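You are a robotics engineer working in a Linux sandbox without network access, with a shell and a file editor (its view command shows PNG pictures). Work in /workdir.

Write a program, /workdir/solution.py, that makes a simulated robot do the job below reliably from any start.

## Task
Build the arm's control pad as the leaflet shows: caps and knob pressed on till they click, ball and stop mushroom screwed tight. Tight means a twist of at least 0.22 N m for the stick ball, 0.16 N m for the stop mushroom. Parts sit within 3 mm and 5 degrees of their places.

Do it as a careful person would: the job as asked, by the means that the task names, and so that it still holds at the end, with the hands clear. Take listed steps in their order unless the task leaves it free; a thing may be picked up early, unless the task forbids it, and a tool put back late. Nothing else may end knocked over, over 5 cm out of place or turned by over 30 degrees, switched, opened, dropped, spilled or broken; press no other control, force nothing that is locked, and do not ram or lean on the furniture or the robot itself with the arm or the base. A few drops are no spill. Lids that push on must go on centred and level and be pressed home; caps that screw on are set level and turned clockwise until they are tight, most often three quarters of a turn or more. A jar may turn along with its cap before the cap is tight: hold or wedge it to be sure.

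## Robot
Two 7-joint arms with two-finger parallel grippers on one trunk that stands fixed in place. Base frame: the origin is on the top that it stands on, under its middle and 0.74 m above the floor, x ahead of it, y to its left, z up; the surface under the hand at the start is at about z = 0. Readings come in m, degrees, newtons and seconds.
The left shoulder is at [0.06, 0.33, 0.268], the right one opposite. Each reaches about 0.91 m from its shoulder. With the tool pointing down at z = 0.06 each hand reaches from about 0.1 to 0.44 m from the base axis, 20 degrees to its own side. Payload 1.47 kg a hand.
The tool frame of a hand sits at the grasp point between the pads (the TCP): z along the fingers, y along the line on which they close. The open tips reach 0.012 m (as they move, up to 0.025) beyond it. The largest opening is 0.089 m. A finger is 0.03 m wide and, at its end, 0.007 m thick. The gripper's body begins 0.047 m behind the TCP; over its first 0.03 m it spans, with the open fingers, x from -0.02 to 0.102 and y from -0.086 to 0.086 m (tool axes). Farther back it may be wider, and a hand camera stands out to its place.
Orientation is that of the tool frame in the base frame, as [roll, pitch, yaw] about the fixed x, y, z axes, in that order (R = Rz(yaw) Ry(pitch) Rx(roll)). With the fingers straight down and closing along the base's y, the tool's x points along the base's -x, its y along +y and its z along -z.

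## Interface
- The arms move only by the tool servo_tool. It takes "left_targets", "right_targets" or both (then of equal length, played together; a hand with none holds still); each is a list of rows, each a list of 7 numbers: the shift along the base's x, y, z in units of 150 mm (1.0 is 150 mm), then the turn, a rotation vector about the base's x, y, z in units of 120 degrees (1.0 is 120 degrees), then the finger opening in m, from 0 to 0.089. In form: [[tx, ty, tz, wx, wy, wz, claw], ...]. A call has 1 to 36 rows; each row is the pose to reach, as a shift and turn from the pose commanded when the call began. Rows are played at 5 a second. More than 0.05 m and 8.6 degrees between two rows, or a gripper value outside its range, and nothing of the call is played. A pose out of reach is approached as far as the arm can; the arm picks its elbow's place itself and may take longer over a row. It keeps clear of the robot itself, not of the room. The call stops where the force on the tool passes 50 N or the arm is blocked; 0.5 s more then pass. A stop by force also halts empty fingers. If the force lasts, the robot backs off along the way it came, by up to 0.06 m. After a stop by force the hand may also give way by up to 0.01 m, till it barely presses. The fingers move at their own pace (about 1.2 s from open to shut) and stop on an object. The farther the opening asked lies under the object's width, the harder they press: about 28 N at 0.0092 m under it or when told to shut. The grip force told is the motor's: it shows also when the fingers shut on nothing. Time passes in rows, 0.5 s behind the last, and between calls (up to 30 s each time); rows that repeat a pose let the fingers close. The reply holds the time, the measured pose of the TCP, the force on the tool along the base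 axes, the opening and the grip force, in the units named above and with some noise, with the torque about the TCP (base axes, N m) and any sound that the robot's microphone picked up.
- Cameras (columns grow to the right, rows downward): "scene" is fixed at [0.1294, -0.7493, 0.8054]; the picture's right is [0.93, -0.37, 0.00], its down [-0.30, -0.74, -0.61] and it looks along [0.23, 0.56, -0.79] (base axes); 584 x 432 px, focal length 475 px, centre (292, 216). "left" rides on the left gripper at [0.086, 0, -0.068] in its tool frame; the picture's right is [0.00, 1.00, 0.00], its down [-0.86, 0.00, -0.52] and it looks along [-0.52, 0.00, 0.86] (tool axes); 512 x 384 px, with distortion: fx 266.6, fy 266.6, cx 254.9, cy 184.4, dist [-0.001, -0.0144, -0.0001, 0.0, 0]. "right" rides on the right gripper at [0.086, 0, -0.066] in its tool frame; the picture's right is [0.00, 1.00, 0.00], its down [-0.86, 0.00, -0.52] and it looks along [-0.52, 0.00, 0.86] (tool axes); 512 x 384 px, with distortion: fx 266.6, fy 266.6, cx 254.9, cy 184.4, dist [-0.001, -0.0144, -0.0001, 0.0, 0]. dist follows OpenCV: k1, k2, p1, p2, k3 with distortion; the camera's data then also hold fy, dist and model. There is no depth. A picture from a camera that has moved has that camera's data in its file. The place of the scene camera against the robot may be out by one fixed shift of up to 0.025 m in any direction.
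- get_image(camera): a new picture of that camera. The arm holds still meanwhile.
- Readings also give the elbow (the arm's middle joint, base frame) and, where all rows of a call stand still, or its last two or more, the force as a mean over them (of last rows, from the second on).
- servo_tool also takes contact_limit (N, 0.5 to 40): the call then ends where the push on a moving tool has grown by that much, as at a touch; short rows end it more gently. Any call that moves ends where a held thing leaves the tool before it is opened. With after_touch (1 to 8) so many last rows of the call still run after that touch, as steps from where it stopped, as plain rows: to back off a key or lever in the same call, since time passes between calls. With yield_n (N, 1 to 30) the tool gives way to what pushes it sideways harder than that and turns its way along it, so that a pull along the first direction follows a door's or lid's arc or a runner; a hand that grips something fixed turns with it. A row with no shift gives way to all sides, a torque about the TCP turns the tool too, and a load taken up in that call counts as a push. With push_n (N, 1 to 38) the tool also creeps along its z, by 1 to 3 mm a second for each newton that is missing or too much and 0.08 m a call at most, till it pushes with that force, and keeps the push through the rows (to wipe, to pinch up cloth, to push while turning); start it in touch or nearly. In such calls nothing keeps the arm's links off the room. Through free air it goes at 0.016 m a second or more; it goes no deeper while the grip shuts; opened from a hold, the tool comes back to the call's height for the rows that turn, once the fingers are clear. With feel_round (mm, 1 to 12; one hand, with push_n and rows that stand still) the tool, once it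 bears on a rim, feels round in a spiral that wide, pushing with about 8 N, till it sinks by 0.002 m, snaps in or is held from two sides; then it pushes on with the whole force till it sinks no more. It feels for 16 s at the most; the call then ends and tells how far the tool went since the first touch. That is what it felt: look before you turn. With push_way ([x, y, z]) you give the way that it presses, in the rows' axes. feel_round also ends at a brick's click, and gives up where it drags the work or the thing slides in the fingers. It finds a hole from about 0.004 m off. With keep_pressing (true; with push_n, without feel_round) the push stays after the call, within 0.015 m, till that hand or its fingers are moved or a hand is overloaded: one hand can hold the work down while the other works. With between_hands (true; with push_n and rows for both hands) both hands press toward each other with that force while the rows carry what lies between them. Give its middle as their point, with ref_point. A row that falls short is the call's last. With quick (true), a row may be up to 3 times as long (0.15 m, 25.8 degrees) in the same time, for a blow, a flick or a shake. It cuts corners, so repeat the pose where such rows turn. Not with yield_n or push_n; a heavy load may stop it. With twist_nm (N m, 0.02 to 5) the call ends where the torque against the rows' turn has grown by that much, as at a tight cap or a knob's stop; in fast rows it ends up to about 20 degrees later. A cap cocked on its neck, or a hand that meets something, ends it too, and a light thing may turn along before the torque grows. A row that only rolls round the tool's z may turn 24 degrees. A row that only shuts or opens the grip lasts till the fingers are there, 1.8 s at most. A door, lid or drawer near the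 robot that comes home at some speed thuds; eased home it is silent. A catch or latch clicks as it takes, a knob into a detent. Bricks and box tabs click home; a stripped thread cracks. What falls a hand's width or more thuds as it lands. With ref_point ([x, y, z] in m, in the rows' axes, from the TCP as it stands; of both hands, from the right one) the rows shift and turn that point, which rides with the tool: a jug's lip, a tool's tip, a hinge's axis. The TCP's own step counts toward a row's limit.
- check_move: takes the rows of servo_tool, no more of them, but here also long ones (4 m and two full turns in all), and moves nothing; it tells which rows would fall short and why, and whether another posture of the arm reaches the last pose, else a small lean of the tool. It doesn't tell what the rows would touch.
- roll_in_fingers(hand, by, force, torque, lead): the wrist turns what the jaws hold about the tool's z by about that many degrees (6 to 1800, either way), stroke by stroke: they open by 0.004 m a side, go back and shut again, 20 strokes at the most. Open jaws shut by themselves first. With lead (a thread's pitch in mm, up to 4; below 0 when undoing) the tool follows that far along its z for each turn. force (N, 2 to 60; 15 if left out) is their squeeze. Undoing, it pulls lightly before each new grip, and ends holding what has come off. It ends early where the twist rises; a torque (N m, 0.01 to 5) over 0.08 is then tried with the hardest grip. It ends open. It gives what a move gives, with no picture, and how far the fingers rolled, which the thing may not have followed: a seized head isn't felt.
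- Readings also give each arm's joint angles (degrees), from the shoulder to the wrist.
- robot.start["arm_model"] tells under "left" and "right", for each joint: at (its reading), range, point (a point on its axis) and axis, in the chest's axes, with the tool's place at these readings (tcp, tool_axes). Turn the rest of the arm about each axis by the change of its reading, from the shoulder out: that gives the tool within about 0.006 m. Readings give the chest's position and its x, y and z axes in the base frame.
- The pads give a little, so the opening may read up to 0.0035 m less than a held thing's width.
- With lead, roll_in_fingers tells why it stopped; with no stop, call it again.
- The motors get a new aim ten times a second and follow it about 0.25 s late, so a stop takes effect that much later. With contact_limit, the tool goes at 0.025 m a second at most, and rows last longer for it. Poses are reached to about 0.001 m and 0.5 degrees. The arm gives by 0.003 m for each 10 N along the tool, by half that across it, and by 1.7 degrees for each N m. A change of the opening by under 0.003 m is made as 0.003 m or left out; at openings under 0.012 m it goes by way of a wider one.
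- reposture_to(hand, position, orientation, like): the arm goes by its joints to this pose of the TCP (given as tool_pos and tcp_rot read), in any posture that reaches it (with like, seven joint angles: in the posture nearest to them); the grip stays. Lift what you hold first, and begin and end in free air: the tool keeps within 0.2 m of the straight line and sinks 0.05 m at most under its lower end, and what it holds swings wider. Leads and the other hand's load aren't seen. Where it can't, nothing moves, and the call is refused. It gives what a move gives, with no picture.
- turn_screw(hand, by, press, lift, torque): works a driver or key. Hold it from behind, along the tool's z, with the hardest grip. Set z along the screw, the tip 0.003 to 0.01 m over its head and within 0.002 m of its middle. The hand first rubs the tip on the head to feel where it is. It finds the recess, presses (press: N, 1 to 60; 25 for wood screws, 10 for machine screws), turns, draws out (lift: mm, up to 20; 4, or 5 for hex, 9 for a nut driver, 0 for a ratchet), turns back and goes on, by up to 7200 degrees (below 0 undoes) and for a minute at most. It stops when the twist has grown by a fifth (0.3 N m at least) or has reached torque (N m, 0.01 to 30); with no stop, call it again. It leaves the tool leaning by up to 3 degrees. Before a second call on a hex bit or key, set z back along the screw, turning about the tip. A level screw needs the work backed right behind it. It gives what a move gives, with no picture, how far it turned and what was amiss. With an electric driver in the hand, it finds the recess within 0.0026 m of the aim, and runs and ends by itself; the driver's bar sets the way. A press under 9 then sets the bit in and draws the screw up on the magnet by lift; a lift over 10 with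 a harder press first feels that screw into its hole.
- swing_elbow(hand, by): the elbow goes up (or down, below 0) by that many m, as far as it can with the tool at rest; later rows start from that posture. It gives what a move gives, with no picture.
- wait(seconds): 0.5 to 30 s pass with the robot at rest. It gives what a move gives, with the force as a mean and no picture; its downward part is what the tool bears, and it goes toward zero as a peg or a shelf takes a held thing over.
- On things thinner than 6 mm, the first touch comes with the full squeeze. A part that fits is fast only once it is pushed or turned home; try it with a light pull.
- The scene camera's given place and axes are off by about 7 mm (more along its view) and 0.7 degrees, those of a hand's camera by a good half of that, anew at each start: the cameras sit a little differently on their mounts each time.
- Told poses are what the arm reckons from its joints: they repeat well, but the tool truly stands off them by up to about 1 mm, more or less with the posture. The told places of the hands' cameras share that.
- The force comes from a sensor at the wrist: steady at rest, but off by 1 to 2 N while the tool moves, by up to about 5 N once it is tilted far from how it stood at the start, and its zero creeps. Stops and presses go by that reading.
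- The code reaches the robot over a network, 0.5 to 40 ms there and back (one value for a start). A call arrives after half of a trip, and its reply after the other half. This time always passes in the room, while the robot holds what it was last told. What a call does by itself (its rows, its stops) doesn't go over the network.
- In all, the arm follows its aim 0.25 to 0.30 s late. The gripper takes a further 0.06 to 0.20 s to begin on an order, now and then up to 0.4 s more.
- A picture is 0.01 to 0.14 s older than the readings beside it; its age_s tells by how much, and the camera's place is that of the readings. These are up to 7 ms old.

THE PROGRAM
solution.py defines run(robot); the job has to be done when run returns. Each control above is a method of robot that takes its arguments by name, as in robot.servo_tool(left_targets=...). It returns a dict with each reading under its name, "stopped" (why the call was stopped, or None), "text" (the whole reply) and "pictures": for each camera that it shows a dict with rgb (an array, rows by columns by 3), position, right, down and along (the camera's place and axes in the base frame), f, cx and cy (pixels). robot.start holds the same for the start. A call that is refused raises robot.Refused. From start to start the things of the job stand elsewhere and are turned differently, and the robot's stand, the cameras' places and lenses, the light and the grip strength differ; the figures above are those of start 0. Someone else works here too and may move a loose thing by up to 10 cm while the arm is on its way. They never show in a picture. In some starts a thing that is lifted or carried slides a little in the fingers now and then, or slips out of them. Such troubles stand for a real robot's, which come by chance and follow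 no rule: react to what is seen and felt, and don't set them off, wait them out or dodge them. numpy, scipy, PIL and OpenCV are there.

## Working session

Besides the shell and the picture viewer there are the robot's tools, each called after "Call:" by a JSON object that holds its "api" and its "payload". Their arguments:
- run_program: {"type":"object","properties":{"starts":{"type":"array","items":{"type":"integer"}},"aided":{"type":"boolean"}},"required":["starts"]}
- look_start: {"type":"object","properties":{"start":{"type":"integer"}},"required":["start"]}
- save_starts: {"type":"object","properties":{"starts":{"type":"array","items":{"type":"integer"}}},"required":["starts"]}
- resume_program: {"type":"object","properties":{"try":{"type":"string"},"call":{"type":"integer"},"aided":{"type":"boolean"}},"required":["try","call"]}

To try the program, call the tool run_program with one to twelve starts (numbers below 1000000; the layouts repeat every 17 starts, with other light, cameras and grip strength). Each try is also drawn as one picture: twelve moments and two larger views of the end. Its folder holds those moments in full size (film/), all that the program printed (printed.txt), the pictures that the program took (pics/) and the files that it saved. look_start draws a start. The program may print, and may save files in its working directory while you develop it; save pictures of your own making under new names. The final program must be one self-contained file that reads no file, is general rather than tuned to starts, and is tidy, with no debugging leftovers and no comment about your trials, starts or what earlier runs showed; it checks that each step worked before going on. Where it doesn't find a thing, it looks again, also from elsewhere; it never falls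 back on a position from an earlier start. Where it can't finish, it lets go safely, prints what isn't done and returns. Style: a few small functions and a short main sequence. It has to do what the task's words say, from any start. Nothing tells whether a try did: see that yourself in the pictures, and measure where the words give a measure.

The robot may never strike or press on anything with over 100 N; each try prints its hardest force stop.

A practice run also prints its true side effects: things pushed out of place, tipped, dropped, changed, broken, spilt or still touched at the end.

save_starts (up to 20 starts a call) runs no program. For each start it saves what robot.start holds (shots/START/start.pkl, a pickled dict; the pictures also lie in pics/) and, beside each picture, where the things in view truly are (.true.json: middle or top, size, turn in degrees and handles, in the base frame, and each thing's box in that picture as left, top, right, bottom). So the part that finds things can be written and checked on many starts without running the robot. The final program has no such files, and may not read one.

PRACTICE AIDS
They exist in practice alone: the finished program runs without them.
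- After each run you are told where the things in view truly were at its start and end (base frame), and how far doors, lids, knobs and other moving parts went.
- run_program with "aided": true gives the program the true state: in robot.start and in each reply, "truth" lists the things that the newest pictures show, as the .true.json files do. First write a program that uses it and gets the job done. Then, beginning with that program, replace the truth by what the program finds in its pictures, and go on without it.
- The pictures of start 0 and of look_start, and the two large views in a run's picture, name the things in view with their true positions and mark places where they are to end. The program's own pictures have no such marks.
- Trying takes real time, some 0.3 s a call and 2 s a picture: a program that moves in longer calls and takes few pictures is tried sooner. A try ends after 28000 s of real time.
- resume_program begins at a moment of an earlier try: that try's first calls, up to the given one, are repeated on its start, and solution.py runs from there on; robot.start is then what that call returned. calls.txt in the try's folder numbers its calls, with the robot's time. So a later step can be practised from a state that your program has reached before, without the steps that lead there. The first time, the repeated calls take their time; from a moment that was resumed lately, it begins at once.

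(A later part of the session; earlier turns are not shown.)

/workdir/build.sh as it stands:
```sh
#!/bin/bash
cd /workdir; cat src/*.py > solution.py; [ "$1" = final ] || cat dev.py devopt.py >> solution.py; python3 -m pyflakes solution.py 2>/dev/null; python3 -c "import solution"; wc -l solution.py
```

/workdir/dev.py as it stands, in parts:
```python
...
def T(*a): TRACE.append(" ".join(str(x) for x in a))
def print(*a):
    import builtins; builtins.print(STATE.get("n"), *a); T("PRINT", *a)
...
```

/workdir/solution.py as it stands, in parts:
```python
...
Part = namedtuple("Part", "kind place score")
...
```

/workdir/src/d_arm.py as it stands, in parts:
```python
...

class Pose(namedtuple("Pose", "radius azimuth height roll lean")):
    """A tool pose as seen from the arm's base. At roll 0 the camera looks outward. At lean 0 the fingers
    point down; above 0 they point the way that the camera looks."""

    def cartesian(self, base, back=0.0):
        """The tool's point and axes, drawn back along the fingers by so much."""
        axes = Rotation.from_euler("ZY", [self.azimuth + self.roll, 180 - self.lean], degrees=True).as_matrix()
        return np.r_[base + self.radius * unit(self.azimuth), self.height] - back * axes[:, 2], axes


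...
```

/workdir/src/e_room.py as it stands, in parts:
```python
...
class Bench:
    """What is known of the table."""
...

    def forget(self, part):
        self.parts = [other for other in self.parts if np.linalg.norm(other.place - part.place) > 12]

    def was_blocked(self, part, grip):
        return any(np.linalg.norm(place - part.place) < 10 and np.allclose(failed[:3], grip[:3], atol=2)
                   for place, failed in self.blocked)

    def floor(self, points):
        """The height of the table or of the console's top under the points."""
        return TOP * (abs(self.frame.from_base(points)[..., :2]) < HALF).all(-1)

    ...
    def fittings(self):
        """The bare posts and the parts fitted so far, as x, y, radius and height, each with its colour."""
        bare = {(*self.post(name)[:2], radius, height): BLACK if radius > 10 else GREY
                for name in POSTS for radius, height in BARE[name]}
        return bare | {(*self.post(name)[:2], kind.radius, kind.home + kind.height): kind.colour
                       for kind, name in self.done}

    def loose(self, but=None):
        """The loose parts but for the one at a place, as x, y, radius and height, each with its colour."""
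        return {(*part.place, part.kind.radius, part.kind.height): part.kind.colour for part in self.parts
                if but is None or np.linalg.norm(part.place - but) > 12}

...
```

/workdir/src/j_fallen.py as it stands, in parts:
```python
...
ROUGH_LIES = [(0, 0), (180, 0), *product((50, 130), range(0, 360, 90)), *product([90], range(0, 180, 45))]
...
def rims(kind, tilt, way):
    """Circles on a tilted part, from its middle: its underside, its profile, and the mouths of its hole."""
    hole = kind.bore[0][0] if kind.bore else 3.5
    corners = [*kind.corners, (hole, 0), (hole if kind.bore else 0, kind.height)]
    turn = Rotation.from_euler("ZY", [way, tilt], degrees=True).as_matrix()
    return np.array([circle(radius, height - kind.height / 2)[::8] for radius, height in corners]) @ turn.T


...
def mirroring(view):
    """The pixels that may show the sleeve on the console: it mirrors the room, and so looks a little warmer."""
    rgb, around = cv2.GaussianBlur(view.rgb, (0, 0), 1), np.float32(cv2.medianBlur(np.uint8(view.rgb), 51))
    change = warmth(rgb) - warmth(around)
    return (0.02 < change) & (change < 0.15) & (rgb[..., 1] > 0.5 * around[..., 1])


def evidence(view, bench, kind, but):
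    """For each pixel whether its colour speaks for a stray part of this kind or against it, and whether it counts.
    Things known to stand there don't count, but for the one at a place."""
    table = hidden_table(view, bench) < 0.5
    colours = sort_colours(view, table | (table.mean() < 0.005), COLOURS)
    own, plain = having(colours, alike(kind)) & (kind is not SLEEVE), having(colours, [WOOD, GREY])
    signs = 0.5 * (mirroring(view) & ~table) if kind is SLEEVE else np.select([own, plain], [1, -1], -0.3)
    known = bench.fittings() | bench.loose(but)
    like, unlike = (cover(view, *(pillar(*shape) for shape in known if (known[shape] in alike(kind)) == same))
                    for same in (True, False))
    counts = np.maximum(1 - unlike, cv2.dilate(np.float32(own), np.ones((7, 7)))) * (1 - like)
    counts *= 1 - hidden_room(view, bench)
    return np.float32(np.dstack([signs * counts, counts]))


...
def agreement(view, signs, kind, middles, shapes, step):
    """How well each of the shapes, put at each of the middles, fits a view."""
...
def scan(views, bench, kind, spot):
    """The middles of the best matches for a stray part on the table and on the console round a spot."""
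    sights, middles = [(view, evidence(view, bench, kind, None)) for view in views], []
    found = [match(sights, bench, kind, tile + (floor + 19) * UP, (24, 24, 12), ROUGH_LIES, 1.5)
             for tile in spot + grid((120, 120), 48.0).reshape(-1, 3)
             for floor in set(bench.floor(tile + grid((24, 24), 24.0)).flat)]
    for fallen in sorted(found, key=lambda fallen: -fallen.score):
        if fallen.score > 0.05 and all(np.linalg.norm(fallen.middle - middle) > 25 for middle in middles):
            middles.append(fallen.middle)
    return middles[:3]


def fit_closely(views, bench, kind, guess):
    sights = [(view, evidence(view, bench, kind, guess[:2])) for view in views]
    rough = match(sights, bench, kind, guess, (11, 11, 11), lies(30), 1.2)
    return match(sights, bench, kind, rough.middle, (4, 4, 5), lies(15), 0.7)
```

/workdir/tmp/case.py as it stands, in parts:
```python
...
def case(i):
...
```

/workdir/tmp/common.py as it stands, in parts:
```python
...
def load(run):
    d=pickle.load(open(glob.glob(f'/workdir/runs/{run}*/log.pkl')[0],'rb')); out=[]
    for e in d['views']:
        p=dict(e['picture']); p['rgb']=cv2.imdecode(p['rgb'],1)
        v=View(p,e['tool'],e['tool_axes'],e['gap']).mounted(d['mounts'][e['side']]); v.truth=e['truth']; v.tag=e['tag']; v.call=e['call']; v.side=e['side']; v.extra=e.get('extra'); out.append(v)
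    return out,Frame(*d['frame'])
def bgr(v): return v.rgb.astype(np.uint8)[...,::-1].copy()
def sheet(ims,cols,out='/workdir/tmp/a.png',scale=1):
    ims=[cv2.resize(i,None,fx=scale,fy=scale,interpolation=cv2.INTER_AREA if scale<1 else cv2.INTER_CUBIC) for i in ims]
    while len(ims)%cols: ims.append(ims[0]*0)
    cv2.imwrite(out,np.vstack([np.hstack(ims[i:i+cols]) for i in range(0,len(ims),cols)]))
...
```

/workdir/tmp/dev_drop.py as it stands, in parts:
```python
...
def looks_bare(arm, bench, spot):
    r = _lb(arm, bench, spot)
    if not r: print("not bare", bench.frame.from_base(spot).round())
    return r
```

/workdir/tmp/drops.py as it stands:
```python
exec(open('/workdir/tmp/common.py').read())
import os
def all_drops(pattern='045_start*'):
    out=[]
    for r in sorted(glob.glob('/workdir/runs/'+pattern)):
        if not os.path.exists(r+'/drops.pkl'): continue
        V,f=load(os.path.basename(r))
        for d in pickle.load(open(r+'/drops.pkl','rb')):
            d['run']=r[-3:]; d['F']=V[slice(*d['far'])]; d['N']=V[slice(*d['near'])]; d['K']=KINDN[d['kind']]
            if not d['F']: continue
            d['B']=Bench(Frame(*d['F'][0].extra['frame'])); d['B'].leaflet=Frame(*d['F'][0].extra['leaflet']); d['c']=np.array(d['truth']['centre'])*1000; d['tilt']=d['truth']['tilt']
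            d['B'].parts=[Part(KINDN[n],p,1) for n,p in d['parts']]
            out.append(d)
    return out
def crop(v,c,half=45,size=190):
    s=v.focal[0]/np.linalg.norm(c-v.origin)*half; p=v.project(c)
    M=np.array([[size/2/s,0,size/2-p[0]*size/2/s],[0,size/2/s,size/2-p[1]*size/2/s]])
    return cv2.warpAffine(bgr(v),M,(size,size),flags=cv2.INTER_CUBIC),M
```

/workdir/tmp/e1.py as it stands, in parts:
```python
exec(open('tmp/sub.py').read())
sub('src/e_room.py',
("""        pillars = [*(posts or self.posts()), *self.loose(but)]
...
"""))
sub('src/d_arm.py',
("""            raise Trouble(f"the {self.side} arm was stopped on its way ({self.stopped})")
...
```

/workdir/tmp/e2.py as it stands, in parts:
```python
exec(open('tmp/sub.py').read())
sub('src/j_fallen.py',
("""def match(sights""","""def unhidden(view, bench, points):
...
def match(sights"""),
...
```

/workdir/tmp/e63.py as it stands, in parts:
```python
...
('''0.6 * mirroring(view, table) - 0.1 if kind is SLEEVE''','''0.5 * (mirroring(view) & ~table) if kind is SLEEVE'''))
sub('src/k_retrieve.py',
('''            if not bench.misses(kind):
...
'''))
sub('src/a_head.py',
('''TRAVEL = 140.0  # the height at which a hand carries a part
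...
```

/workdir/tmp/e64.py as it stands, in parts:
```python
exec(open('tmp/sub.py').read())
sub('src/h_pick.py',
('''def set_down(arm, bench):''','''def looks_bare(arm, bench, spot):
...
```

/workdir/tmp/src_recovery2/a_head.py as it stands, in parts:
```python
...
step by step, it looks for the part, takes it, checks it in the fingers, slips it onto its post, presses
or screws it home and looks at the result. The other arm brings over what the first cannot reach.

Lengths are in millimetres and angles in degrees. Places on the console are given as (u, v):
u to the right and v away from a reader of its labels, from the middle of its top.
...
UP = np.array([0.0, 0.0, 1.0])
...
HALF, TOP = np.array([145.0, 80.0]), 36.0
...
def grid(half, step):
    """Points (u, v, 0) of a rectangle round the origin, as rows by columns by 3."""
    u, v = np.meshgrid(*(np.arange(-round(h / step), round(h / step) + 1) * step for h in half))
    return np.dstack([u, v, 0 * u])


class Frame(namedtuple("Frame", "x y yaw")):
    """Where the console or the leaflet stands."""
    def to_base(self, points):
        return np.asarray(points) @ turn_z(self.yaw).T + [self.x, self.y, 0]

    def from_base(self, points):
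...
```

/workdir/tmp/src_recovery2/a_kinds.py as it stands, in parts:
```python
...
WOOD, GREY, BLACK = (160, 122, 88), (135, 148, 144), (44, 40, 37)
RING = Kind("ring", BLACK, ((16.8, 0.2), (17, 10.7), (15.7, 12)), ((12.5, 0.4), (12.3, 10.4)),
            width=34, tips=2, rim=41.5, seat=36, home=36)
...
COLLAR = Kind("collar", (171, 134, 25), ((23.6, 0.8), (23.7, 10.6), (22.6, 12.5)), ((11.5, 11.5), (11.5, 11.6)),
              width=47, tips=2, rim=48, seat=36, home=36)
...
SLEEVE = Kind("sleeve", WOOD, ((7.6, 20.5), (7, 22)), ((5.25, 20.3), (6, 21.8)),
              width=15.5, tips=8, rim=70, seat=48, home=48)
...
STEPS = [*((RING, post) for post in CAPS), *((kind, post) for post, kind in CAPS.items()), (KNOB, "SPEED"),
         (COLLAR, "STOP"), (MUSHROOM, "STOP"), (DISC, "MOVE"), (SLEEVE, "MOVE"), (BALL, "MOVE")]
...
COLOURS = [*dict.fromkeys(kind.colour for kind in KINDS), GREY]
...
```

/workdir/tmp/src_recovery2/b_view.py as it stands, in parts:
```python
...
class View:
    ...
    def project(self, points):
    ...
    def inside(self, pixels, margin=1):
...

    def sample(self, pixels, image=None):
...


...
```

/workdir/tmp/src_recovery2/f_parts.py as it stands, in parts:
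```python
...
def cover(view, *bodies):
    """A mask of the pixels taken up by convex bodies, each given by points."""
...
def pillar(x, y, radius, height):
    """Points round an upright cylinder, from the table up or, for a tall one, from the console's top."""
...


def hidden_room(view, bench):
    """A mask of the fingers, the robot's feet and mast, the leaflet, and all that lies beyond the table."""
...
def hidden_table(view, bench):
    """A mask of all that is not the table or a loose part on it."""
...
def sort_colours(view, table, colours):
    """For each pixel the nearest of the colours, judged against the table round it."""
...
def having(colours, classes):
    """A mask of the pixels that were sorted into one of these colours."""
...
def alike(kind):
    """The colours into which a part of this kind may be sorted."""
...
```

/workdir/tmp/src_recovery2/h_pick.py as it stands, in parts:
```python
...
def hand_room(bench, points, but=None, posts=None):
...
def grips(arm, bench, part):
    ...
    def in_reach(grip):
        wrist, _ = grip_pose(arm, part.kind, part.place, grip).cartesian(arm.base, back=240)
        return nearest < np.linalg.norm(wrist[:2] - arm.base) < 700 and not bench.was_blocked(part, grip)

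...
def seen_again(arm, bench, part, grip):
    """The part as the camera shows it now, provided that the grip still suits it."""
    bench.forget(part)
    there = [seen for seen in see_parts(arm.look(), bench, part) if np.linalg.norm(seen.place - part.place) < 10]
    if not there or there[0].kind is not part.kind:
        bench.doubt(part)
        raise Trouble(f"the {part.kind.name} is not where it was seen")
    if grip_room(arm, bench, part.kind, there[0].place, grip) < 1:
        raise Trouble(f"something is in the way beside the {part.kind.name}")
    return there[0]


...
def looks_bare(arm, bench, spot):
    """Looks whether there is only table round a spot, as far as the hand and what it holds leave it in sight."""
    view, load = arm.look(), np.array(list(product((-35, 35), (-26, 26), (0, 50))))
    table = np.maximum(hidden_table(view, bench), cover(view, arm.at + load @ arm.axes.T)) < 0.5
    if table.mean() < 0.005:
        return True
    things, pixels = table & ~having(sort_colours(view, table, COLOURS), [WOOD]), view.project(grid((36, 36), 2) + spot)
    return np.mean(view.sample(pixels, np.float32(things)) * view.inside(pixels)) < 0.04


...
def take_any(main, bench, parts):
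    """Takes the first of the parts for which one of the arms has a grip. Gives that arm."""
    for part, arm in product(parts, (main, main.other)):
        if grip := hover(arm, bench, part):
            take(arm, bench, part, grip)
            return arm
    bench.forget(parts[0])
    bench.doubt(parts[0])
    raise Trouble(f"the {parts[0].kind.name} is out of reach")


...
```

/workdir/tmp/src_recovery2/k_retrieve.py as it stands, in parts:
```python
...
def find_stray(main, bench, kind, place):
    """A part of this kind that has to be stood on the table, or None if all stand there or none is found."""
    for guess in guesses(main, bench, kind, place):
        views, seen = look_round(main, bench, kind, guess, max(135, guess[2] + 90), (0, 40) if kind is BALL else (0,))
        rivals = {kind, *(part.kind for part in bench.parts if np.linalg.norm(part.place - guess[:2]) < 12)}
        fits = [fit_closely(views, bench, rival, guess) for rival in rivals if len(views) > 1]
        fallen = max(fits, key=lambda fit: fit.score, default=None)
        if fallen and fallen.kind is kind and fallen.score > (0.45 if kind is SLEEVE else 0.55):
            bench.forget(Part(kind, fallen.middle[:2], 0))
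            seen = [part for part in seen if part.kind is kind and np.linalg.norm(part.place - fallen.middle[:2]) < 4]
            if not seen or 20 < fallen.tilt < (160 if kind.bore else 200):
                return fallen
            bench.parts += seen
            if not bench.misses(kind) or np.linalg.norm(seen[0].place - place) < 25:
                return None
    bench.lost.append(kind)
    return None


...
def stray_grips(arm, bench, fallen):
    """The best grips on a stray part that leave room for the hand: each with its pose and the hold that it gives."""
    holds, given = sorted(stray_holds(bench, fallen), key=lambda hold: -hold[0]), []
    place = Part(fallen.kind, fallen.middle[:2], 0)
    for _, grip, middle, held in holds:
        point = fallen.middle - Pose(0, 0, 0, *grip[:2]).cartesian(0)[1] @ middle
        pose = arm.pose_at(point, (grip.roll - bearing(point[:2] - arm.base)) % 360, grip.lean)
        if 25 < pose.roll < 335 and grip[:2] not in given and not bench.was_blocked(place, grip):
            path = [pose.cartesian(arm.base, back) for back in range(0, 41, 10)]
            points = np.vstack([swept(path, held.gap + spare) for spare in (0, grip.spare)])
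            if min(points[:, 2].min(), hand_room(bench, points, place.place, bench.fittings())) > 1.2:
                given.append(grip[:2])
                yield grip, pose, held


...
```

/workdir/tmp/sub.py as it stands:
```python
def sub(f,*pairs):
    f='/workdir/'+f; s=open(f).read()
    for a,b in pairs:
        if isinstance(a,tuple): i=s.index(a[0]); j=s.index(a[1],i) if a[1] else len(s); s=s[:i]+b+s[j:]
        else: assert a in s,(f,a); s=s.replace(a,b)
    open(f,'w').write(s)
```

View /workdir/tmp/a.png

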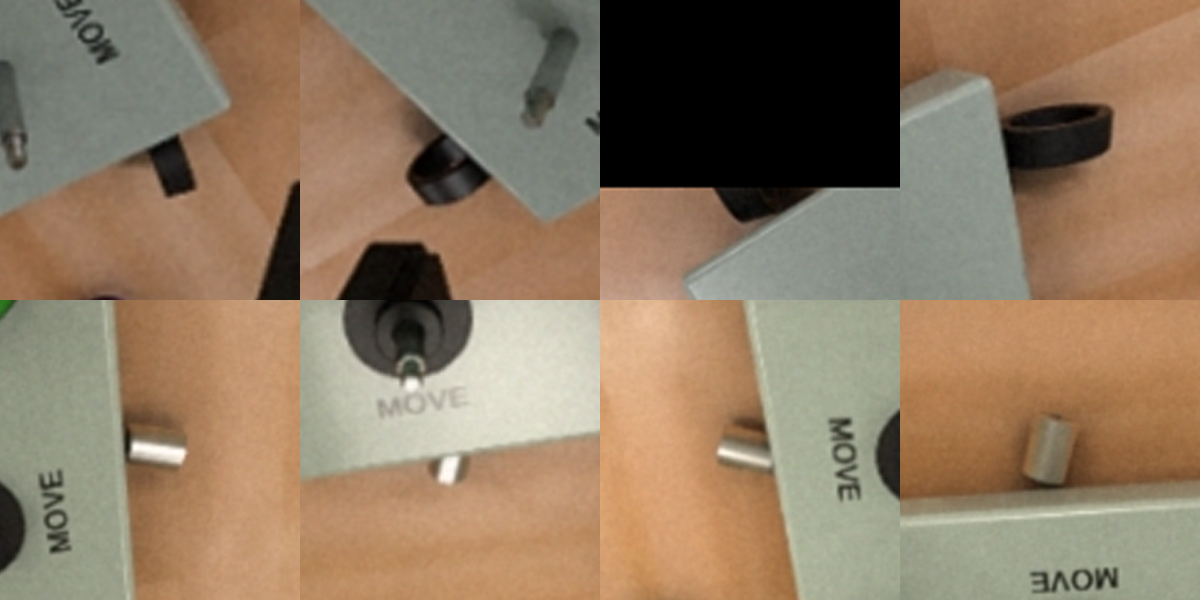

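```bash
cd /workdir; export OMP_NUM_THREADS=1; cat tmp/case.py; cat > tmp/t73.py <<'E'
exec(open('/workdir/tmp/drops.py').read())
cv2.setNumThreads(1)
def bench_at(V,call,n):
    v=[v for v in V if v.call>=call][0]; B=Bench(Frame(*v.extra['frame'])); B.leaflet=Frame(*v.extra['leaflet']); B.done=STEPS[:n]; return B
def ev2(view,bench,kind,but):
    table = hidden_table(view, bench) < 0.5
    colours = sort_colours(view, table | (table.mean() < 0.005), COLOURS)
    own, plain = having(colours, alike(kind)) & (kind is not SLEEVE), having(colours, [WOOD, GREY])
    signs = 0.5 * (mirroring(view) & ~table) if kind is SLEEVE else np.select([own, plain], [1, -1], -0.3)
    known = bench.fittings() | bench.loose(but)
    like, unlike = (cover(view, *(pillar(*shape) for shape in known if (known[shape] in alike(kind)) == same))
                    for same in (True, False))
    unlike=np.maximum(unlike,cv2.dilate(np.float32(~table),np.ones((3,3))))
    counts = np.maximum(1 - unlike, cv2.dilate(np.float32(own), np.ones((7, 7)))) * (1 - like)
    counts *= 1 - hidden_room(view, bench)
    return np.float32(np.dstack([signs * counts, counts]))
ev1=evidence; uh=unhidden
for run,K,n,c0,spot0 in (('051_start811',RING,2,[-163,-47,17],[1,-38,0]),('051_start814',SLEEVE,14,[-80,-95,7.5],[-85,-24,0])):
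    V,f=load(run); G=[v for v in V if 'guesses' in v.tag and (K is RING or v.extra['step'][0]=='sleeve')][:4]
    B=bench_at(V,G[0].call,n); c=B.frame.to_base(c0); spot=B.frame.to_base(spot0)
    for evidence,unhidden in product((ev1,ev2),(uh,lambda v,b,p:np.ones(len(p),bool))):
        S=[(v,evidence(v,B,K,None)) for v in G]
        r=match(S,B,K,c,(6,6,6),ROUGH_LIES,1.5); k=fit_closely(G,B,K,c)
        each=[agreement(v,s,K,k.middle[None],np.array([rims(K,k.tilt,k.way)]),0.7)[0,0] for v,s in S]
        each2=[agreement(v,s,K,k.middle[None],np.array([rims(K,k.tilt,k.way)]),1.5)[0,0] for v,s in S]
        print(run,evidence.__name__,unhidden.__name__,'rough',round(r.score,2),r.tilt,r.way,'close',round(k.score,2),k.tilt,round(k.way),(k.middle-c).round(),np.round(each,2),np.round(each2,2))
E
python3 tmp/t73.py
```

```text
exec(open('/workdir/tmp/drops.py').read())
def case(i):
    d=pickle.load(open(f'/workdir/tmp/set/{i}.pkl','rb')); B=Bench(Frame(*d['frame'])); B.leaflet=Frame(*d['leaflet']); B.done=[(KINDN[k],p) for k,p in d['fitted']]
    B.parts=[Part(KINDN[k] if h is None else KINDN[k]._replace(profile=((KINDN[k].radius+2,0),(1,h))),p,1) for k,p,h in d['parts']]
    for key in 'FN':
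        vs=[]
        for e in d[key]:
            v=View.__new__(View); v.__dict__.update(e); v.rgb=v.rgb.astype(np.float32); vs.append(v)
        d[key]=vs
    return d,B,KINDN[d['kind']]
051_start811 evidence unhidden rough 0.22 90 135 close 0.35 90 302 [-1.  3. -1.] [-0.14  0.07  0.27  0.83] [-0.21 -0.11  0.24  0.64]
051_start811 evidence <lambda> rough 0.12 90 135 close 0.36 90 302 [0. 4. 0.] [0.06 0.21 0.21 0.91] [-0.13 -0.07  0.21  0.67]
051_start811 ev2 unhidden rough 0.37 90 135 close 0.49 90 302 [-1.  4.  0.] [0.28 0.51 0.18 0.95] [0.15 0.25 0.19 0.69]
051_start811 ev2 <lambda> rough 0.29 90 135 close 0.48 90 302 [0. 4. 0.] [0.24 0.48 0.28 0.97] [0.12 0.24 0.25 0.71]
051_start814 evidence unhidden rough -0.06 90 0 close 0.37 90 158 [-1. -2.  0.] [ 0.25 -0.46  0.33  0.41] [-0.19 -0.62 -0.04 -0.04]
051_start814 evidence <lambda> rough -0.22 90 0 close 0.17 90 158 [-1. -2.  0.] [ 0.25 -0.46  0.33  0.41] [-0.19 -0.62 -0.04 -0.04]
051_start814 ev2 unhidden rough 0.04 50 0 close 0.32 105 165 [ 1. -2.  2.] [0.18 0.   0.38 0.44] [ 0.01 -0.    0.17  0.15]
051_start814 ev2 <lambda> rough 0.03 50 0 close 0.24 105 165 [ 1. -2.  2.] [0.18 0.   0.38 0.44] [ 0.01 -0.    0.17  0.15]
```

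```bash
cd /workdir; export OMP_NUM_THREADS=1; cat > tmp/e3.py <<'E'
exec(open('tmp/sub.py').read())
sub('src/j_fallen.py',
('''def evidence(view, bench, kind, but):
    """For each pixel whether its colour speaks for a stray part of this kind or against it, and whether it counts.
    Things known to stand there don't count, but for the one at a place."""''',
'''def evidence(view, bench, kind, floor, but=None):
    """For each pixel whether its colour speaks for a stray part on this floor or against it, and whether it counts.
    Things known to stand on the floor don't count, but for the one at a place."""'''),
("""    counts = np.maximum(1 - unlike, cv2.dilate(np.float32(own), np.ones((7, 7)))) * (1 - like)
    counts *= 1 - hidden_room(view, bench)
""","""    counts = np.maximum((1 - unlike) * (table | (floor > 0)), cv2.dilate(np.float32(own), np.ones((7, 7))))
    counts *= (1 - like) * (1 - hidden_room(view, bench))
"""),
("""    sights, middles = [(view, evidence(view, bench, kind, None)) for view in views], []
    found = [match(sights, bench, kind, tile + (floor + 19) * UP, (24, 24, 12), ROUGH_LIES, 1.5)
             for tile in spot + grid((120, 120), 48.0).reshape(-1, 3)
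""","""    sights = {floor: [(view, evidence(view, bench, kind, floor)) for view in views] for floor in (0, TOP)}
    step, middles = 1.0 if kind is SLEEVE else 1.5, []
    found = [match(sights[floor], bench, kind, tile + (floor + 19) * UP, (24, 24, 12), ROUGH_LIES, step)
             for tile in spot + grid((120, 120), 48.0).reshape(-1, 3)
"""),
("evidence(view, bench, kind, guess[:2])","evidence(view, bench, kind, bench.floor(guess), guess[:2])"))
E
python3 tmp/e3.py; sed -i 's/evidence(v,B,K,None)/evidence(v,B,K,0)/' tmp/t72.py; time python3 tmp/t72.py; cat tmp/t63.py; ls tmp/set | wc -l
```

```text
051_start811 [81, 83, 85, 87] [np.True_, np.True_, np.True_, np.True_] rough 0.33 90 close 0.49 90 302.40000000000003 [-4.  4.  1.] scan [array([-161.,  -43.,   16.])]
051_start811 [81, 83, 85, 87] [np.True_, np.True_, np.True_, np.True_] rough 0.33 90 close 0.49 90 302.40000000000003 [-4.  4.  1.] scan [array([-163.,  -49.,   16.]), array([-346.,  -13.,    7.]), array([-259.,   20.,    7.])]
051_start814 [796, 798, 800, 802] [np.True_, np.False_, np.True_, np.True_] rough 0.01 50 close 0.36 90 158.4 [-1. -0. -1.] scan [array([   9., -145.,   26.]), array([-79., -93.,  13.]), array([ 4., 32., 49.])]
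exec(open('/workdir/tmp/case.py').read())
cv2.setNumThreads(1)
import os
def bench_at(V,call,n):
    v=[v for v in V if v.call>=call][0]; B=Bench(Frame(*v.extra['frame'])); B.leaflet=Frame(*v.extra['leaflet']); B.done=STEPS[:n]; return B
if not os.path.exists('tmp/sleeves.pkl'):
    C=[]
    for run,calls,c in (('050_start809',(738,744),[-47,29,44]),('049_start803',(869,875),[18,-13,44]),('049_start803',(878,884),[18,-13,44]),('049_start806',(650,657),[-48,-33,47]),('049_start802',(648,657),[-164,-48,11])):
        V,f=load(run); B=bench_at(V,calls[0],14); W=[v for v in V if calls[0]<=v.call<=calls[1]]; C.append((run,W,[],B,B.frame.to_base(c),None))
    for i in range(len(glob.glob('tmp/set/*.pkl'))):
        d,B,K=case(i)
        if K is SLEEVE and d['c'][2]>0: C.append((i,d['F'],d['N'],B,d['c'],d['tilt']))
    pickle.dump([(n,[v.__dict__ for v in F],[v.__dict__ for v in N],tuple(B.frame),tuple(B.leaflet),[(k.name,p) for k,p in B.done],[(p.kind.name,p.place) for p in B.parts],c,t) for n,F,N,B,c,t in C],open('tmp/sleeves.pkl','wb'))
def mk(e):
    v=View.__new__(View); v.__dict__.update(e); return v
C=[]
for n,F,N,fr,lf,done,parts,c,t in pickle.load(open('tmp/sleeves.pkl','rb')):
    B=Bench(Frame(*fr)); B.leaflet=Frame(*lf); B.done=[(KINDN[k],p) for k,p in done]; B.parts=[Part(KINDN[k],p,1) for k,p in parts]; C.append((n,list(map(mk,F)),list(map(mk,N)),B,c,t))
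if __name__=='__main__' and len(sys.argv)==1:
    ims=[]
    for n,F,N,B,c,t in C:
        print(n,len(F),len(N),B.frame.from_base(c).round(),t)
        if t is not None and not 45<t<135: continue
        for v in F[:4]:
            im,M=crop(v,c,40,150); h=tint(cv2.GaussianBlur(v.rgb,(0,0),1.0)); h=h[...,0]+h[...,1]*0.5
            h8=np.uint8(np.clip(128+h*200,0,255)); d=np.float32(h8)-cv2.medianBlur(h8,51)
            ims+=[im,cv2.cvtColor(cv2.warpAffine(np.uint8(np.clip(128+d*4,0,255)),M,(150,150)),cv2.COLOR_GRAY2BGR)]
    sheet(ims,8)
82
real	0m30.486s
user	0m21.712s
sys	0m8.750s
```

```bash
cd /workdir; export OMP_NUM_THREADS=1; cat > tmp/t74.py <<'E'
exec(open('/workdir/tmp/case.py').read())
cv2.setNumThreads(1)
R=[]; t0=time.time()
for i in range(82):
    d,B,K=case(i)
    if len(d['N'])<2 or d['c'][2]<0: continue
    f=fit_closely(d["N"],B,K,d['c']+[4,-3,4]); e=np.linalg.norm(f.middle-d['c']); tl=f.tilt
    bad=abs(abs(90-tl)-abs(90-d['tilt'])) if K in (RING,COLLAR,SLEEVE) else abs(tl-d['tilt'])
    low=f.score<(0.45 if K is SLEEVE else 0.55)
    print(f"{i} {d['kind'][:6]} t{d['tilt']}>{tl:.0f} s{f.score:.2f} e{e:.1f}"+(f" BAD {B.frame.from_base(d['c']).round()}" if e>3.5 or bad>16 or low else ''),end='; ',flush=True)
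print(round(time.time()-t0))
E
timeout 570 python3 tmp/t74.py
```

```text
0 white  t26>30 s1.42 e1.0; 1 purple t0>0 s2.16 e0.8; 2 green  t0>0 s2.07 e0.9; 3 amber  t0>0 s2.31 e2.1; 4 blue c t0>0 s2.25 e1.2; 5 knob t0>0 s2.20 e1.1; 6 collar t44>45 s1.97 e1.4; 7 mushro t0>15 s1.81 e1.4; 8 dust d t0>0 s1.70 e0.8; 9 sleeve t0>15 s0.09 e2.3 BAD [-85. -20.  47.]; 10 ball t133>135 s1.72 e0.8; 11 amber  t0>0 s2.21 e0.6; 12 collar t20>15 s2.25 e0.8; 13 mushro t178>180 s2.25 e0.8; 14 dust d t0>0 s1.70 e0.8; 15 sleeve t0>165 s0.95 e2.8; 16 ball t0>0 s1.58 e0.5; 17 ring t0>0 s1.17 e1.3; 18 white  t180>180 s2.23 e0.9; 19 purple t0>15 s2.16 e0.9; 20 green  t0>0 s2.22 e1.2; 21 amber  t143>150 s2.29 e1.0; 22 blue c t180>180 s2.68 e0.9; 23 knob t0>0 s2.06 e0.8; 24 collar t0>0 s2.34 e1.7; 25 mushro t0>0 s1.84 e1.6; 26 dust d t0>0 s1.63 e1.6; 27 ball t159>165 s2.04 e1.3; 28 ring t12>15 s1.29 e1.1; 29 white  t90>90 s0.84 e0.8; 30 green  t180>180 s2.32 e1.0; 31 amber  t0>0 s2.19 e0.7; 32 blue c t180>180 s2.62 e0.9; 33 knob t0>0 s2.21 e1.0; 34 collar t180>0 s2.51 e1.7; 35 dust d t180>180 s2.11 e0.8; 36 sleeve t90>90 s0.66 e4.1 BAD [-41.  47.  44.]; 37 ball t132>135 s1.99 e0.8; 38 ring t13>15 s0.98 e0.6; 39 white  t180>180 s1.37 e1.1; 40 purple t180>180 s2.75 e1.0; 41 amber  t49>45 s2.05 e1.5; 42 blue c t0>0 s2.15 e1.1; 43 knob t17>15 s2.39 e1.2; 44 collar t0>0 s2.38 e1.7; 45 mushro t180>180 s2.19 e0.7; 46 dust d t0>0 s1.69 e1.1; 47 sleeve t0>165 s1.61 e3.2; 48 ball t159>165 s2.09 e1.2; 49 amber  t27>15 s2.21 e1.1; 50 blue c t0>15 s1.51 e2.6; 51 knob t90>90 s2.19 e0.9; 52 collar t180>0 s2.43 e1.5; 53 dust d t0>0 s1.54 e1.0; 54 sleeve t0>180 s1.46 e2.0; 56 ring t0>0 s1.19 e0.8; 57 ring t0>0 s1.09 e1.4; 58 white  t138>135 s0.86 e1.7; 59 purple t0>15 s2.12 e1.9; 60 green  t0>0 s2.22 e1.4; 61 knob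 t90>90 s2.28 e1.1; 62 collar t180>0 s2.45 e1.7; 63 mushro t56>60 s1.49 e1.7; 64 dust d t0>0 s1.69 e1.0; 65 sleeve t0>15 s0.10 e2.3 BAD [-85. -22.  47.]; 66 mushro t56>60 s1.11 e1.4; 67 dust d t0>0 s1.63 e1.0; 68 sleeve t0>15 s0.09 e2.6 BAD [-85. -23.  47.]; 69 mushro t0>15 s1.80 e2.3; 70 dust d t0>0 s1.69 e0.8; 71 sleeve t0>15 s0.08 e2.6 BAD [-84. -23.  47.]; 72 ball t132>135 s1.87 e0.4; 73 ring t0>0 s1.14 e0.7; 74 ring t12>0 s1.05 e2.5; 75 white  t0>0 s1.22 e0.8; 76 purple t180>180 s2.52 e0.8; 77 collar t0>0 s2.28 e1.4; 78 mushro t145>150 s2.31 e1.6; 79 dust d t0>0 s1.60 e0.6; 80 sleeve t0>180 s1.16 e1.6; 81 ball t0>15 s1.62 e1.7; 75
```

```bash
cd /workdir; export OMP_NUM_THREADS=1; cat > tmp/t75.py <<'E'
exec(open('/workdir/tmp/drops.py').read())
import re
ims=[]
for r in sorted(glob.glob('runs/051*/log.pkl')):
    name=r.split('/')[1]; V,f=load(name); T=open(f'runs/{name}/trace.txt').read().split('\n')
    for k,line in enumerate(T):
        m=re.match(r'\d+ LOOK (\d+) .*looks_bare',line)
        if not m: continue
        v=V[int(m[1])]; B=Bench(Frame(*v.extra['frame'])); B.leaflet=Frame(*v.extra['leaflet'])
        nx=next(l for l in T[k:] if 'SET' in l or 'not bare' in l); spot=np.array(re.findall(r'-?\d+',nx.split('[')[-1])[:2],float); spot=B.frame.to_base([*spot,6])
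        out=[]
        for load_,half in ((((-35, 35), (-26, 26), (0, 50)),36),(((-30, 30), (-26, 26), (0, 45)),45)):
            L=np.array(list(product(*load_)))
            table=np.maximum(hidden_table(v,B),cover(v,v.tool+L@v.tool_axes.T))<0.5
            if table.mean()<0.005: out.append(None); continue
            things=table&~having(sort_colours(v,table,COLOURS),[WOOD]); px=v.project(grid((half,half),2)+spot)
            out+=[round(float(np.mean(v.sample(px,np.float32(things))*v.inside(px))),3),round(float(np.mean(v.sample(px,np.float32(table))*v.inside(px))),2)]
        print(name[-3:],v.call,v.extra['held'][0],'bare' if 'SET' in nx else 'NOT',B.frame.from_base(spot).round()[:2],out)
        if name.endswith('808') or out[2]>0.01:
            im=bgr(v); cv2.polylines(im,[np.int32(v.project(spot+np.array([[-45,-45,0],[45,-45,0],[45,45,0],[-45,45,0]])))],True,(0,0,255)); im[things]=(255,0,255); cv2.putText(im,f"{name[-3:]} {v.call}",(5,25),0,0.8,(255,255,255),2); ims.append(im)
sheet(ims[:16],4,scale=0.7)
E
python3 tmp/t75.py
```

```text
808 53 ring bare [-236. -122.] [0.0, 0.49, 0.018, 0.67]
808 98 ring bare [-206.   -3.] [0.0, 0.53, 0.0, 0.72]
808 186 ring bare [-237.  -68.] [0.0, 0.52, 0.0, 0.66]
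808 305 green cap bare [-213. -184.] [0.0, 0.48, 0.0, 0.68]
809 171 white cap bare [-209.  -34.] [0.021, 0.51, 0.015, 0.67]
809 279 blue cap bare [-111. -184.] [0.0, 0.67, 0.0, 0.87]
809 382 collar bare [ 295. -124.] [0.0, 0.73, 0.0, 0.89]
809 465 mushroom bare [239. -63.] [0.0, 0.92, 0.0, 0.87]
809 496 mushroom bare [242. -58.] [0.0, 0.88, 0.0, 0.83]
809 527 mushroom bare [228. -68.] [0.0, 0.0, 0.0, 0.06]
809 656 dust disc bare [-225.  -70.] [0.0, 0.2, 0.0, 0.25]
809 742 sleeve bare [-120. -180.] [0.0, 0.52, 0.0, 0.69]
811 157 ring bare [234.  29.] [0.0, 0.62, 0.0, 0.8]
812 31 ring bare [-270. -124.] [0.0, 0.55, 0.0, 0.7]
812 45 ring bare [-236. -238.] [0.0, 0.53, 0.0, 0.71]
812 90 ring bare [-210.  -31.] [0.0, 0.51, 0.0, 0.64]
812 235 ring bare [270. 120.] [0.0, 0.52, 0.0, 0.66]
812 267 ring bare [-269. -123.] [0.0, 0.51, 0.0, 0.66]
812 374 white cap bare [271.  86.] [0.0, 0.56, 0.0, 0.74]
812 418 white cap bare [271.  91.] [0.0, 0.52, 0.0, 0.69]
812 551 amber cap bare [264. 122.] [0.0, 0.02, 0.0, 0.09]
812 585 amber cap bare [232.  95.] [0.0, 0.98, 0.0, 0.93]
812 885 ball bare [239.  55.] [0.0, 0.52, 0.0, 0.69]
813 191 ring bare [-176. -213.] [0.0, 0.47, 0.0, 0.64]
813 242 ring bare [-239.  -29.] [0.0, 0.45, 0.0, 0.6]
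813 359 ring bare [210.  90.] [0.0, 0.48, 0.0, 0.66]
813 395 ring bare [-240.  -30.] [0.0, 0.47, 0.0, 0.61]
813 565 purple cap bare [-241.  -30.] [0.0, 0.44, 0.0, 0.62]
813 621 green cap bare [ -87. -154.] [0.0, 0.48, 0.0, 0.65]
813 807 mushroom bare [-142. -181.] [0.0, 0.57, 0.0, 0.77]
813 898 mushroom NOT [-150. -180.] [0.049, 0.48, 0.025, 0.66]
813 900 mushroom bare [-150. -180.] [0.0, 0.48, 0.001, 0.62]
814 54 ring bare [-232.  -34.] [0.0, 0.54, 0.0, 0.76]
814 165 white cap bare [-265. -182.] [0.0, 0.47, 0.0, 0.65]
814 232 purple cap bare [ 265. -104.] [0.0, 0.93, 0.0, 0.87]
814 330 green cap bare [-233.  -35.] [0.0, 0.86, 0.0, 0.81]
814 362 green cap bare [-237.  -33.] [0.0, 0.81, 0.0, 0.76]
814 511 knob bare [-237.   56.] [0.0, 0.83, 0.0, 0.79]
814 575 collar bare [267. -92.] [0.0, 0.49, 0.0, 0.66]
814 669 mushroom bare [236.  32.] [0.0, 0.01, 0.0, 0.07]
814 703 mushroom bare [232.  33.] [0.0, 0.86, 0.0, 0.8]
815 53 ring bare [ 263. -215.] [0.0, 0.51, 0.0, 0.69]
815 145 ring bare [ 240. -210.] [0.0, 0.46, 0.0, 0.62]
815 209 ring bare [289. -90.] [0.0, 0.34, 0.0, 0.58]
815 291 green cap bare [298. -92.] [0.0, 0.52, 0.0, 0.67]
815 361 amber cap bare [ 239. -120.] [0.0, 0.47, 0.0, 0.65]
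815 513 mushroom bare [ 203. -182.] [0.0, 0.49, 0.0, 0.69]
815 569 mushroom bare [240. -26.] [0.0, 0.86, 0.0, 0.82]
815 602 mushroom bare [235.  -8.] [0.0, 0.93, 0.0, 0.86]
815 717 sleeve bare [-209.   25.] [0.0, 0.45, 0.0, 0.64]
815 831 ball bare [239.  91.] [0.0, 0.08, 0.0, 0.18]
815 874 ball bare [247.  86.] [0.0, 0.49, 0.0, 0.64]
815 919 ball bare [237.  96.] [0.0, 0.89, 0.0, 0.83]
```

View /workdir/tmp/a.png

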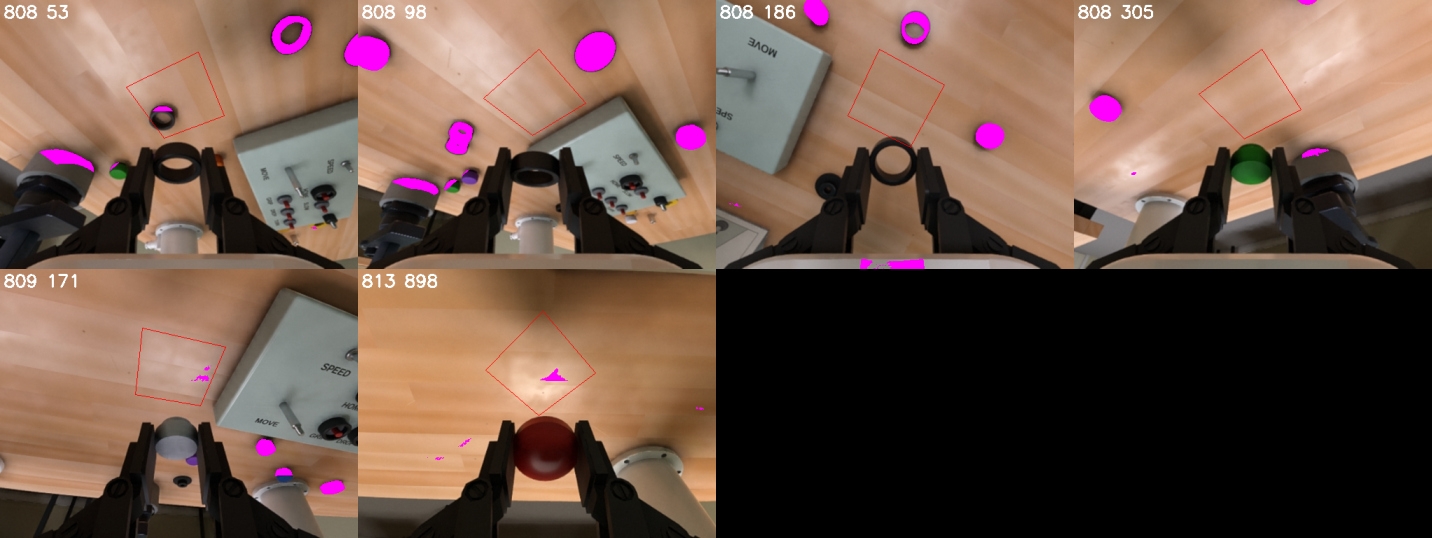

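```bash
cd /workdir; export OMP_NUM_THREADS=1; cat > tmp/e4.py <<'E'
exec(open('tmp/sub.py').read())
sub('src/h_pick.py',
("product((-35, 35), (-26, 26), (0, 50))","product((-28, 28), (-26, 26), (0, 44))"),
("view.project(grid((36, 36), 2) + spot)","view.project(grid((45, 45), 2) + spot)"),
("view.inside(pixels)) < 0.04","view.inside(pixels)) < 0.015"))
sub('src/k_retrieve.py',
("""    place = Part(fallen.kind, fallen.middle[:2], 0)
    for _, grip, middle, held in holds:
        point = fallen.middle - Pose(0, 0, 0, *grip[:2]).cartesian(0)[1] @ middle
""","""    for _, grip, middle, held in holds:
        point = fallen.middle - pointing(grip.roll, grip.lean) @ middle
"""),
("not bench.was_blocked(place, grip)","not bench.was_blocked(fallen.middle[:2], grip)"),
("hand_room(bench, points, place.place, bench.fittings())","hand_room(bench, points, fallen.middle[:2], bench.fittings())"),
("bench.forget(Part(kind, fallen.middle[:2], 0))","bench.forget(fallen.middle[:2])"))
sub('src/d_arm.py',
("""class Pose(""",'''def pointing(heading, lean):
    """The tool's axes when its camera looks toward this bearing and the fingers lean that way by so much."""
    return Rotation.from_euler("ZY", [heading, 180 - lean], degrees=True).as_matrix()


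class Pose('''),
("""        axes = Rotation.from_euler("ZY", [self.azimuth + self.roll, 180 - self.lean], degrees=True).as_matrix()
""","""        axes = pointing(self.azimuth + self.roll, self.lean)
"""))
sub('src/e_room.py',
("""    def forget(self, part):
        self.parts = [other for other in self.parts if np.linalg.norm(other.place - part.place) > 12]

    def was_blocked(self, part, grip):
        return any(np.linalg.norm(place - part.place) < 10 and np.allclose(failed[:3], grip[:3], atol=2)
                   for place, failed in self.blocked)
""","""    def forget(self, place):
        self.parts = [part for part in self.parts if np.linalg.norm(part.place - place) > 12]

    def was_blocked(self, place, grip):
        return any(np.linalg.norm(where - place) < 10 and np.allclose(failed[:3], grip[:3], atol=2)
                   for where, failed in self.blocked)
"""))
sub('src/h_pick.py',("bench.was_blocked(part, grip)","bench.was_blocked(part.place, grip)"),("bench.forget(part)","bench.forget(part.place)"),("bench.forget(parts[0])","bench.forget(parts[0].place)"))
sub('src/a_head.py',("""or screws it home and looks at the result. The other arm brings over what the first cannot reach.
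""","""or screws it home and looks at the result. The other arm brings over what the first cannot reach.
A part that slips out of the fingers is looked for, stood upright on the table and taken again.
"""))
E
python3 tmp/e4.py; grep -n "forget\|was_blocked" src/*.py; ./build.sh final; awk 'length>120' solution.py; python3 -m pyflakes solution.py; cat src/c_labels.py
```

```text
src/e_room.py:70:    def forget(self, place):
src/e_room.py:73:    def was_blocked(self, place, grip):
src/h_pick.py:55:        return nearest < np.linalg.norm(wrist[:2] - arm.base) < 700 and not bench.was_blocked(part.place, grip)
src/h_pick.py:84:    bench.forget(part.place)
src/h_pick.py:104:    bench.forget(part.place)
src/h_pick.py:195:    bench.forget(parts[0].place)
src/k_retrieve.py:36:            bench.forget(fallen.middle[:2])
src/k_retrieve.py:82:        if 25 < pose.roll < 335 and grip[:2] not in given and not bench.was_blocked(fallen.middle[:2], grip):
1649 solution.py


# ---------------------------------------------------------------- reading the console's labels

@lru_cache(None)
def drawn(word, step):
    """The ink of a printed label, with step mm to the pixel and rows along v."""
    widths = [next(width for letters, width in LETTER_WIDTHS.items() if letter in letters) for letter in word]
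    widths = np.array(widths) * min(1.0, 35.7 / sum(widths)) * 40
    sheet, left = np.zeros((450, 1610), np.float32), 805 - widths.sum() / 2
    for letter, width in zip(word, widths):
        glyph = cv2.putText(np.zeros((200, 200), np.uint8), letter, (40, 150), cv2.FONT_HERSHEY_SIMPLEX, 4, 1, 16)
        x, y, w, h = cv2.boundingRect(glyph)
        inset = 0 if letter in "TVW" else 24
        first, last = round(left + inset), round(left + width - inset)
        sheet[71:379, first:last] = cv2.resize(glyph[y:y + h, x:x + w].astype(np.float32), (last - first, 308))
        left += width
    small = cv2.resize(sheet[::-1], grid(LABEL_HALF, step).shape[1::-1], interpolation=cv2.INTER_AREA)
    return cv2.GaussianBlur(small, (0, 0), 1.6)


def ink(view, frame, middle, half, step):
    """How much darker than its surroundings each point of a piece of the console's top looks."""
    pixels = view.project(frame.to_base(grid(half, step) + [*middle, TOP]))
    grey = view.sample(pixels).mean(-1) + 1
    size = int(5 / step) | 1
    paper = cv2.morphologyEx(cv2.GaussianBlur(grey, (0, 0), 0.5 / step), cv2.MORPH_CLOSE, np.ones((size, size)))
    return (1 - grey / cv2.blur(paper, (size, size))) * view.inside(pixels)


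def summit(scores):
    """The highest score and its place from the middle, as columns and rows with fractions."""
    row, column = np.unravel_index(scores[1:-1, 1:-1].argmax(), np.array(scores.shape) - 2)
    near = scores[row:row + 3, column:column + 3]
    fraction = [np.clip((a - c) / min(2 * (a - 2 * b + c), -1e-6), -1, 1) for a, b, c in (near[1], near[:, 1])]
    return near[1, 1], np.array([column, row]) + 1 + fraction - (np.array(scores.shape[::-1]) - 1) / 2


def read_labels(view, frame, slack=5.0, step=0.25):
    """Pairs of a label's place on the console and its pixel, for those seen near where they are due."""
    found = []
    for word, place in LABELS.items():
        if view.inside(view.project(frame.to_base(grid(LABEL_HALF, 5.0) + [*place, TOP]))).all():
            patch = ink(view, frame, place, LABEL_HALF + slack, step)
            score, shift = summit(cv2.matchTemplate(patch, drawn(word, step), cv2.TM_CCOEFF_NORMED))
            if score > 0.78:
                found.append(([*place, TOP], view.project(frame.to_base([*(place + shift * step), TOP]))))
    return found


def search_labels(view, frame, reach=130, turn=30):
    """The place near the given one where the pattern of all labels fits best."""
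    pattern = np.zeros(grid(HALF, 1.0).shape[:2], np.float32)
    for word, place in LABELS.items():
        label = drawn(word, 1.0)
        column, row = np.round(place + HALF - LABEL_HALF).astype(int)
        pattern[row:row + label.shape[0], column:column + label.shape[1]] = label
    pattern -= cv2.GaussianBlur(pattern, (0, 0), 6)
    found = []
    for change in np.arange(-turn, turn + 1, 1.5):
        turned = frame._replace(yaw=frame.yaw + change)
        patch = np.clip(ink(view, turned, (0, 0), HALF + reach, 1.0), 0, 0.4)
        score, shift = summit(cv2.matchTemplate(patch, pattern, cv2.TM_CCORR))
        found.append((score, Frame(*turned.to_base([*shift, 0])[:2], turned.yaw)))
    return max(found)[1]


def misfit(view, frame, labels):
    return np.ravel([view.project(frame.to_base(place)) - pixel for place, pixel in labels])


def locate_console(view, frame, least=2):
    """Where the labels put the console, or None if too few of them can be read."""
    labels = read_labels(view, frame)
    if len(labels) < least:
        frame = search_labels(view, frame)
        labels = read_labels(view, frame)
    if len(labels) < least:
        return None
    fit = least_squares(lambda x: np.r_[misfit(view, Frame(*x), labels), 0.2 * (x[2] - frame.yaw)], frame,
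                        loss="soft_l1", f_scale=0.3)
    return Frame(*fit.x)


def fit_mount(views, frame, mount):
    """The camera's mount and the console's place that best explain the labels in views from all round."""
    def errors(x):
        parts = [misfit(view.mounted(x[3:]), Frame(*x[:3]), labels) for view, labels in sights]
        return np.concatenate(parts + [0.02 * (x[3:] - mount)])

    x = np.r_[frame, mount]
    for slack in (12.0, 3.0):
        sights = [(view, read_labels(view.mounted(x[3:]), Frame(*x[:3]), slack)) for view in views]
        fit = least_squares(errors, x, loss="soft_l1", f_scale=0.4)
        x = fit.x
    if sum(len(labels) > 1 for _, labels in sights) < 0.7 * len(views) or np.median(np.abs(fit.fun)) > 0.5:
        raise Trouble("the views of the console do not agree")
    return Frame(*x[:3]), x[3:]
python3.13: No module named pyflakes
```

```bash
cd /workdir; export OMP_NUM_THREADS=1; cat > tmp/lint.py <<'E'
import ast,builtins,symtable,sys
src=open('/workdir/solution.py').read(); top=symtable.symtable(src,'s','exec')
defined={s.get_name() for s in top.get_symbols() if s.is_assigned() or s.is_imported() or s.is_namespace()}
used=set()
def walk(t):
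    for s in t.get_symbols():
        if s.is_referenced() and (s.is_global() or t is top): used.add(s.get_name())
        if t.get_type()=='function' or str(t.get_type()).endswith('FUNCTION'):
            if s.is_local() and not s.is_referenced() and not s.get_name().startswith(('_','.')):
                if not any(s.get_name() in [x.get_name() for x in c.get_symbols() if x.is_free()] for c in t.get_children()): print('unused local',t.get_name(),s.get_name())
    for c in t.get_children(): walk(c)
walk(top)
print('undefined',[n for n in used-defined if not hasattr(builtins,n)]); print('unused',defined-used)
tree=ast.parse(src); attrs={n.attr for n in ast.walk(tree) if isinstance(n,ast.Attribute) and isinstance(n.ctx,ast.Load)}
print('unused methods',[f.name for c in tree.body if isinstance(c,ast.ClassDef) for f in c.body if isinstance(f,ast.FunctionDef) and f.name not in attrs])
print('unused attrs',{n.attr for n in ast.walk(tree) if isinstance(n,ast.Attribute) and isinstance(n.ctx,ast.Store)}-attrs)
E
python3 tmp/lint.py; cp solution.py tmp/final_052.py; ./build.sh
```

```text
unused local misfit view
unused local misfit frame
unused local fit_mount slack
unused local finger_points opening
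unused local finger_points corners
unused local swept opening
unused local spots room
unused local forget place
unused local posts self
unused local loose but
unused local between step
unused local between weights
unused local postures swivel
unused local pillar radius
unused local grip_room arm
unused local grip_room kind
unused local grip_room path
unused local grips in_reach
unused local go_over heading
unused local scan views
unused local scan bench
unused local scan sights
unused local scan step
unused local look_round height
unused local look_round arm
unused local look_round view
unused local look_round lean
unused local look_round roll
unused local find_stray views
unused local stray_grips path
undefined []
unused {'run'}
unused methods ['__init__', '__init__', '__init__', '__init__']
unused attrs {'squeeze'}
1777 solution.py
```

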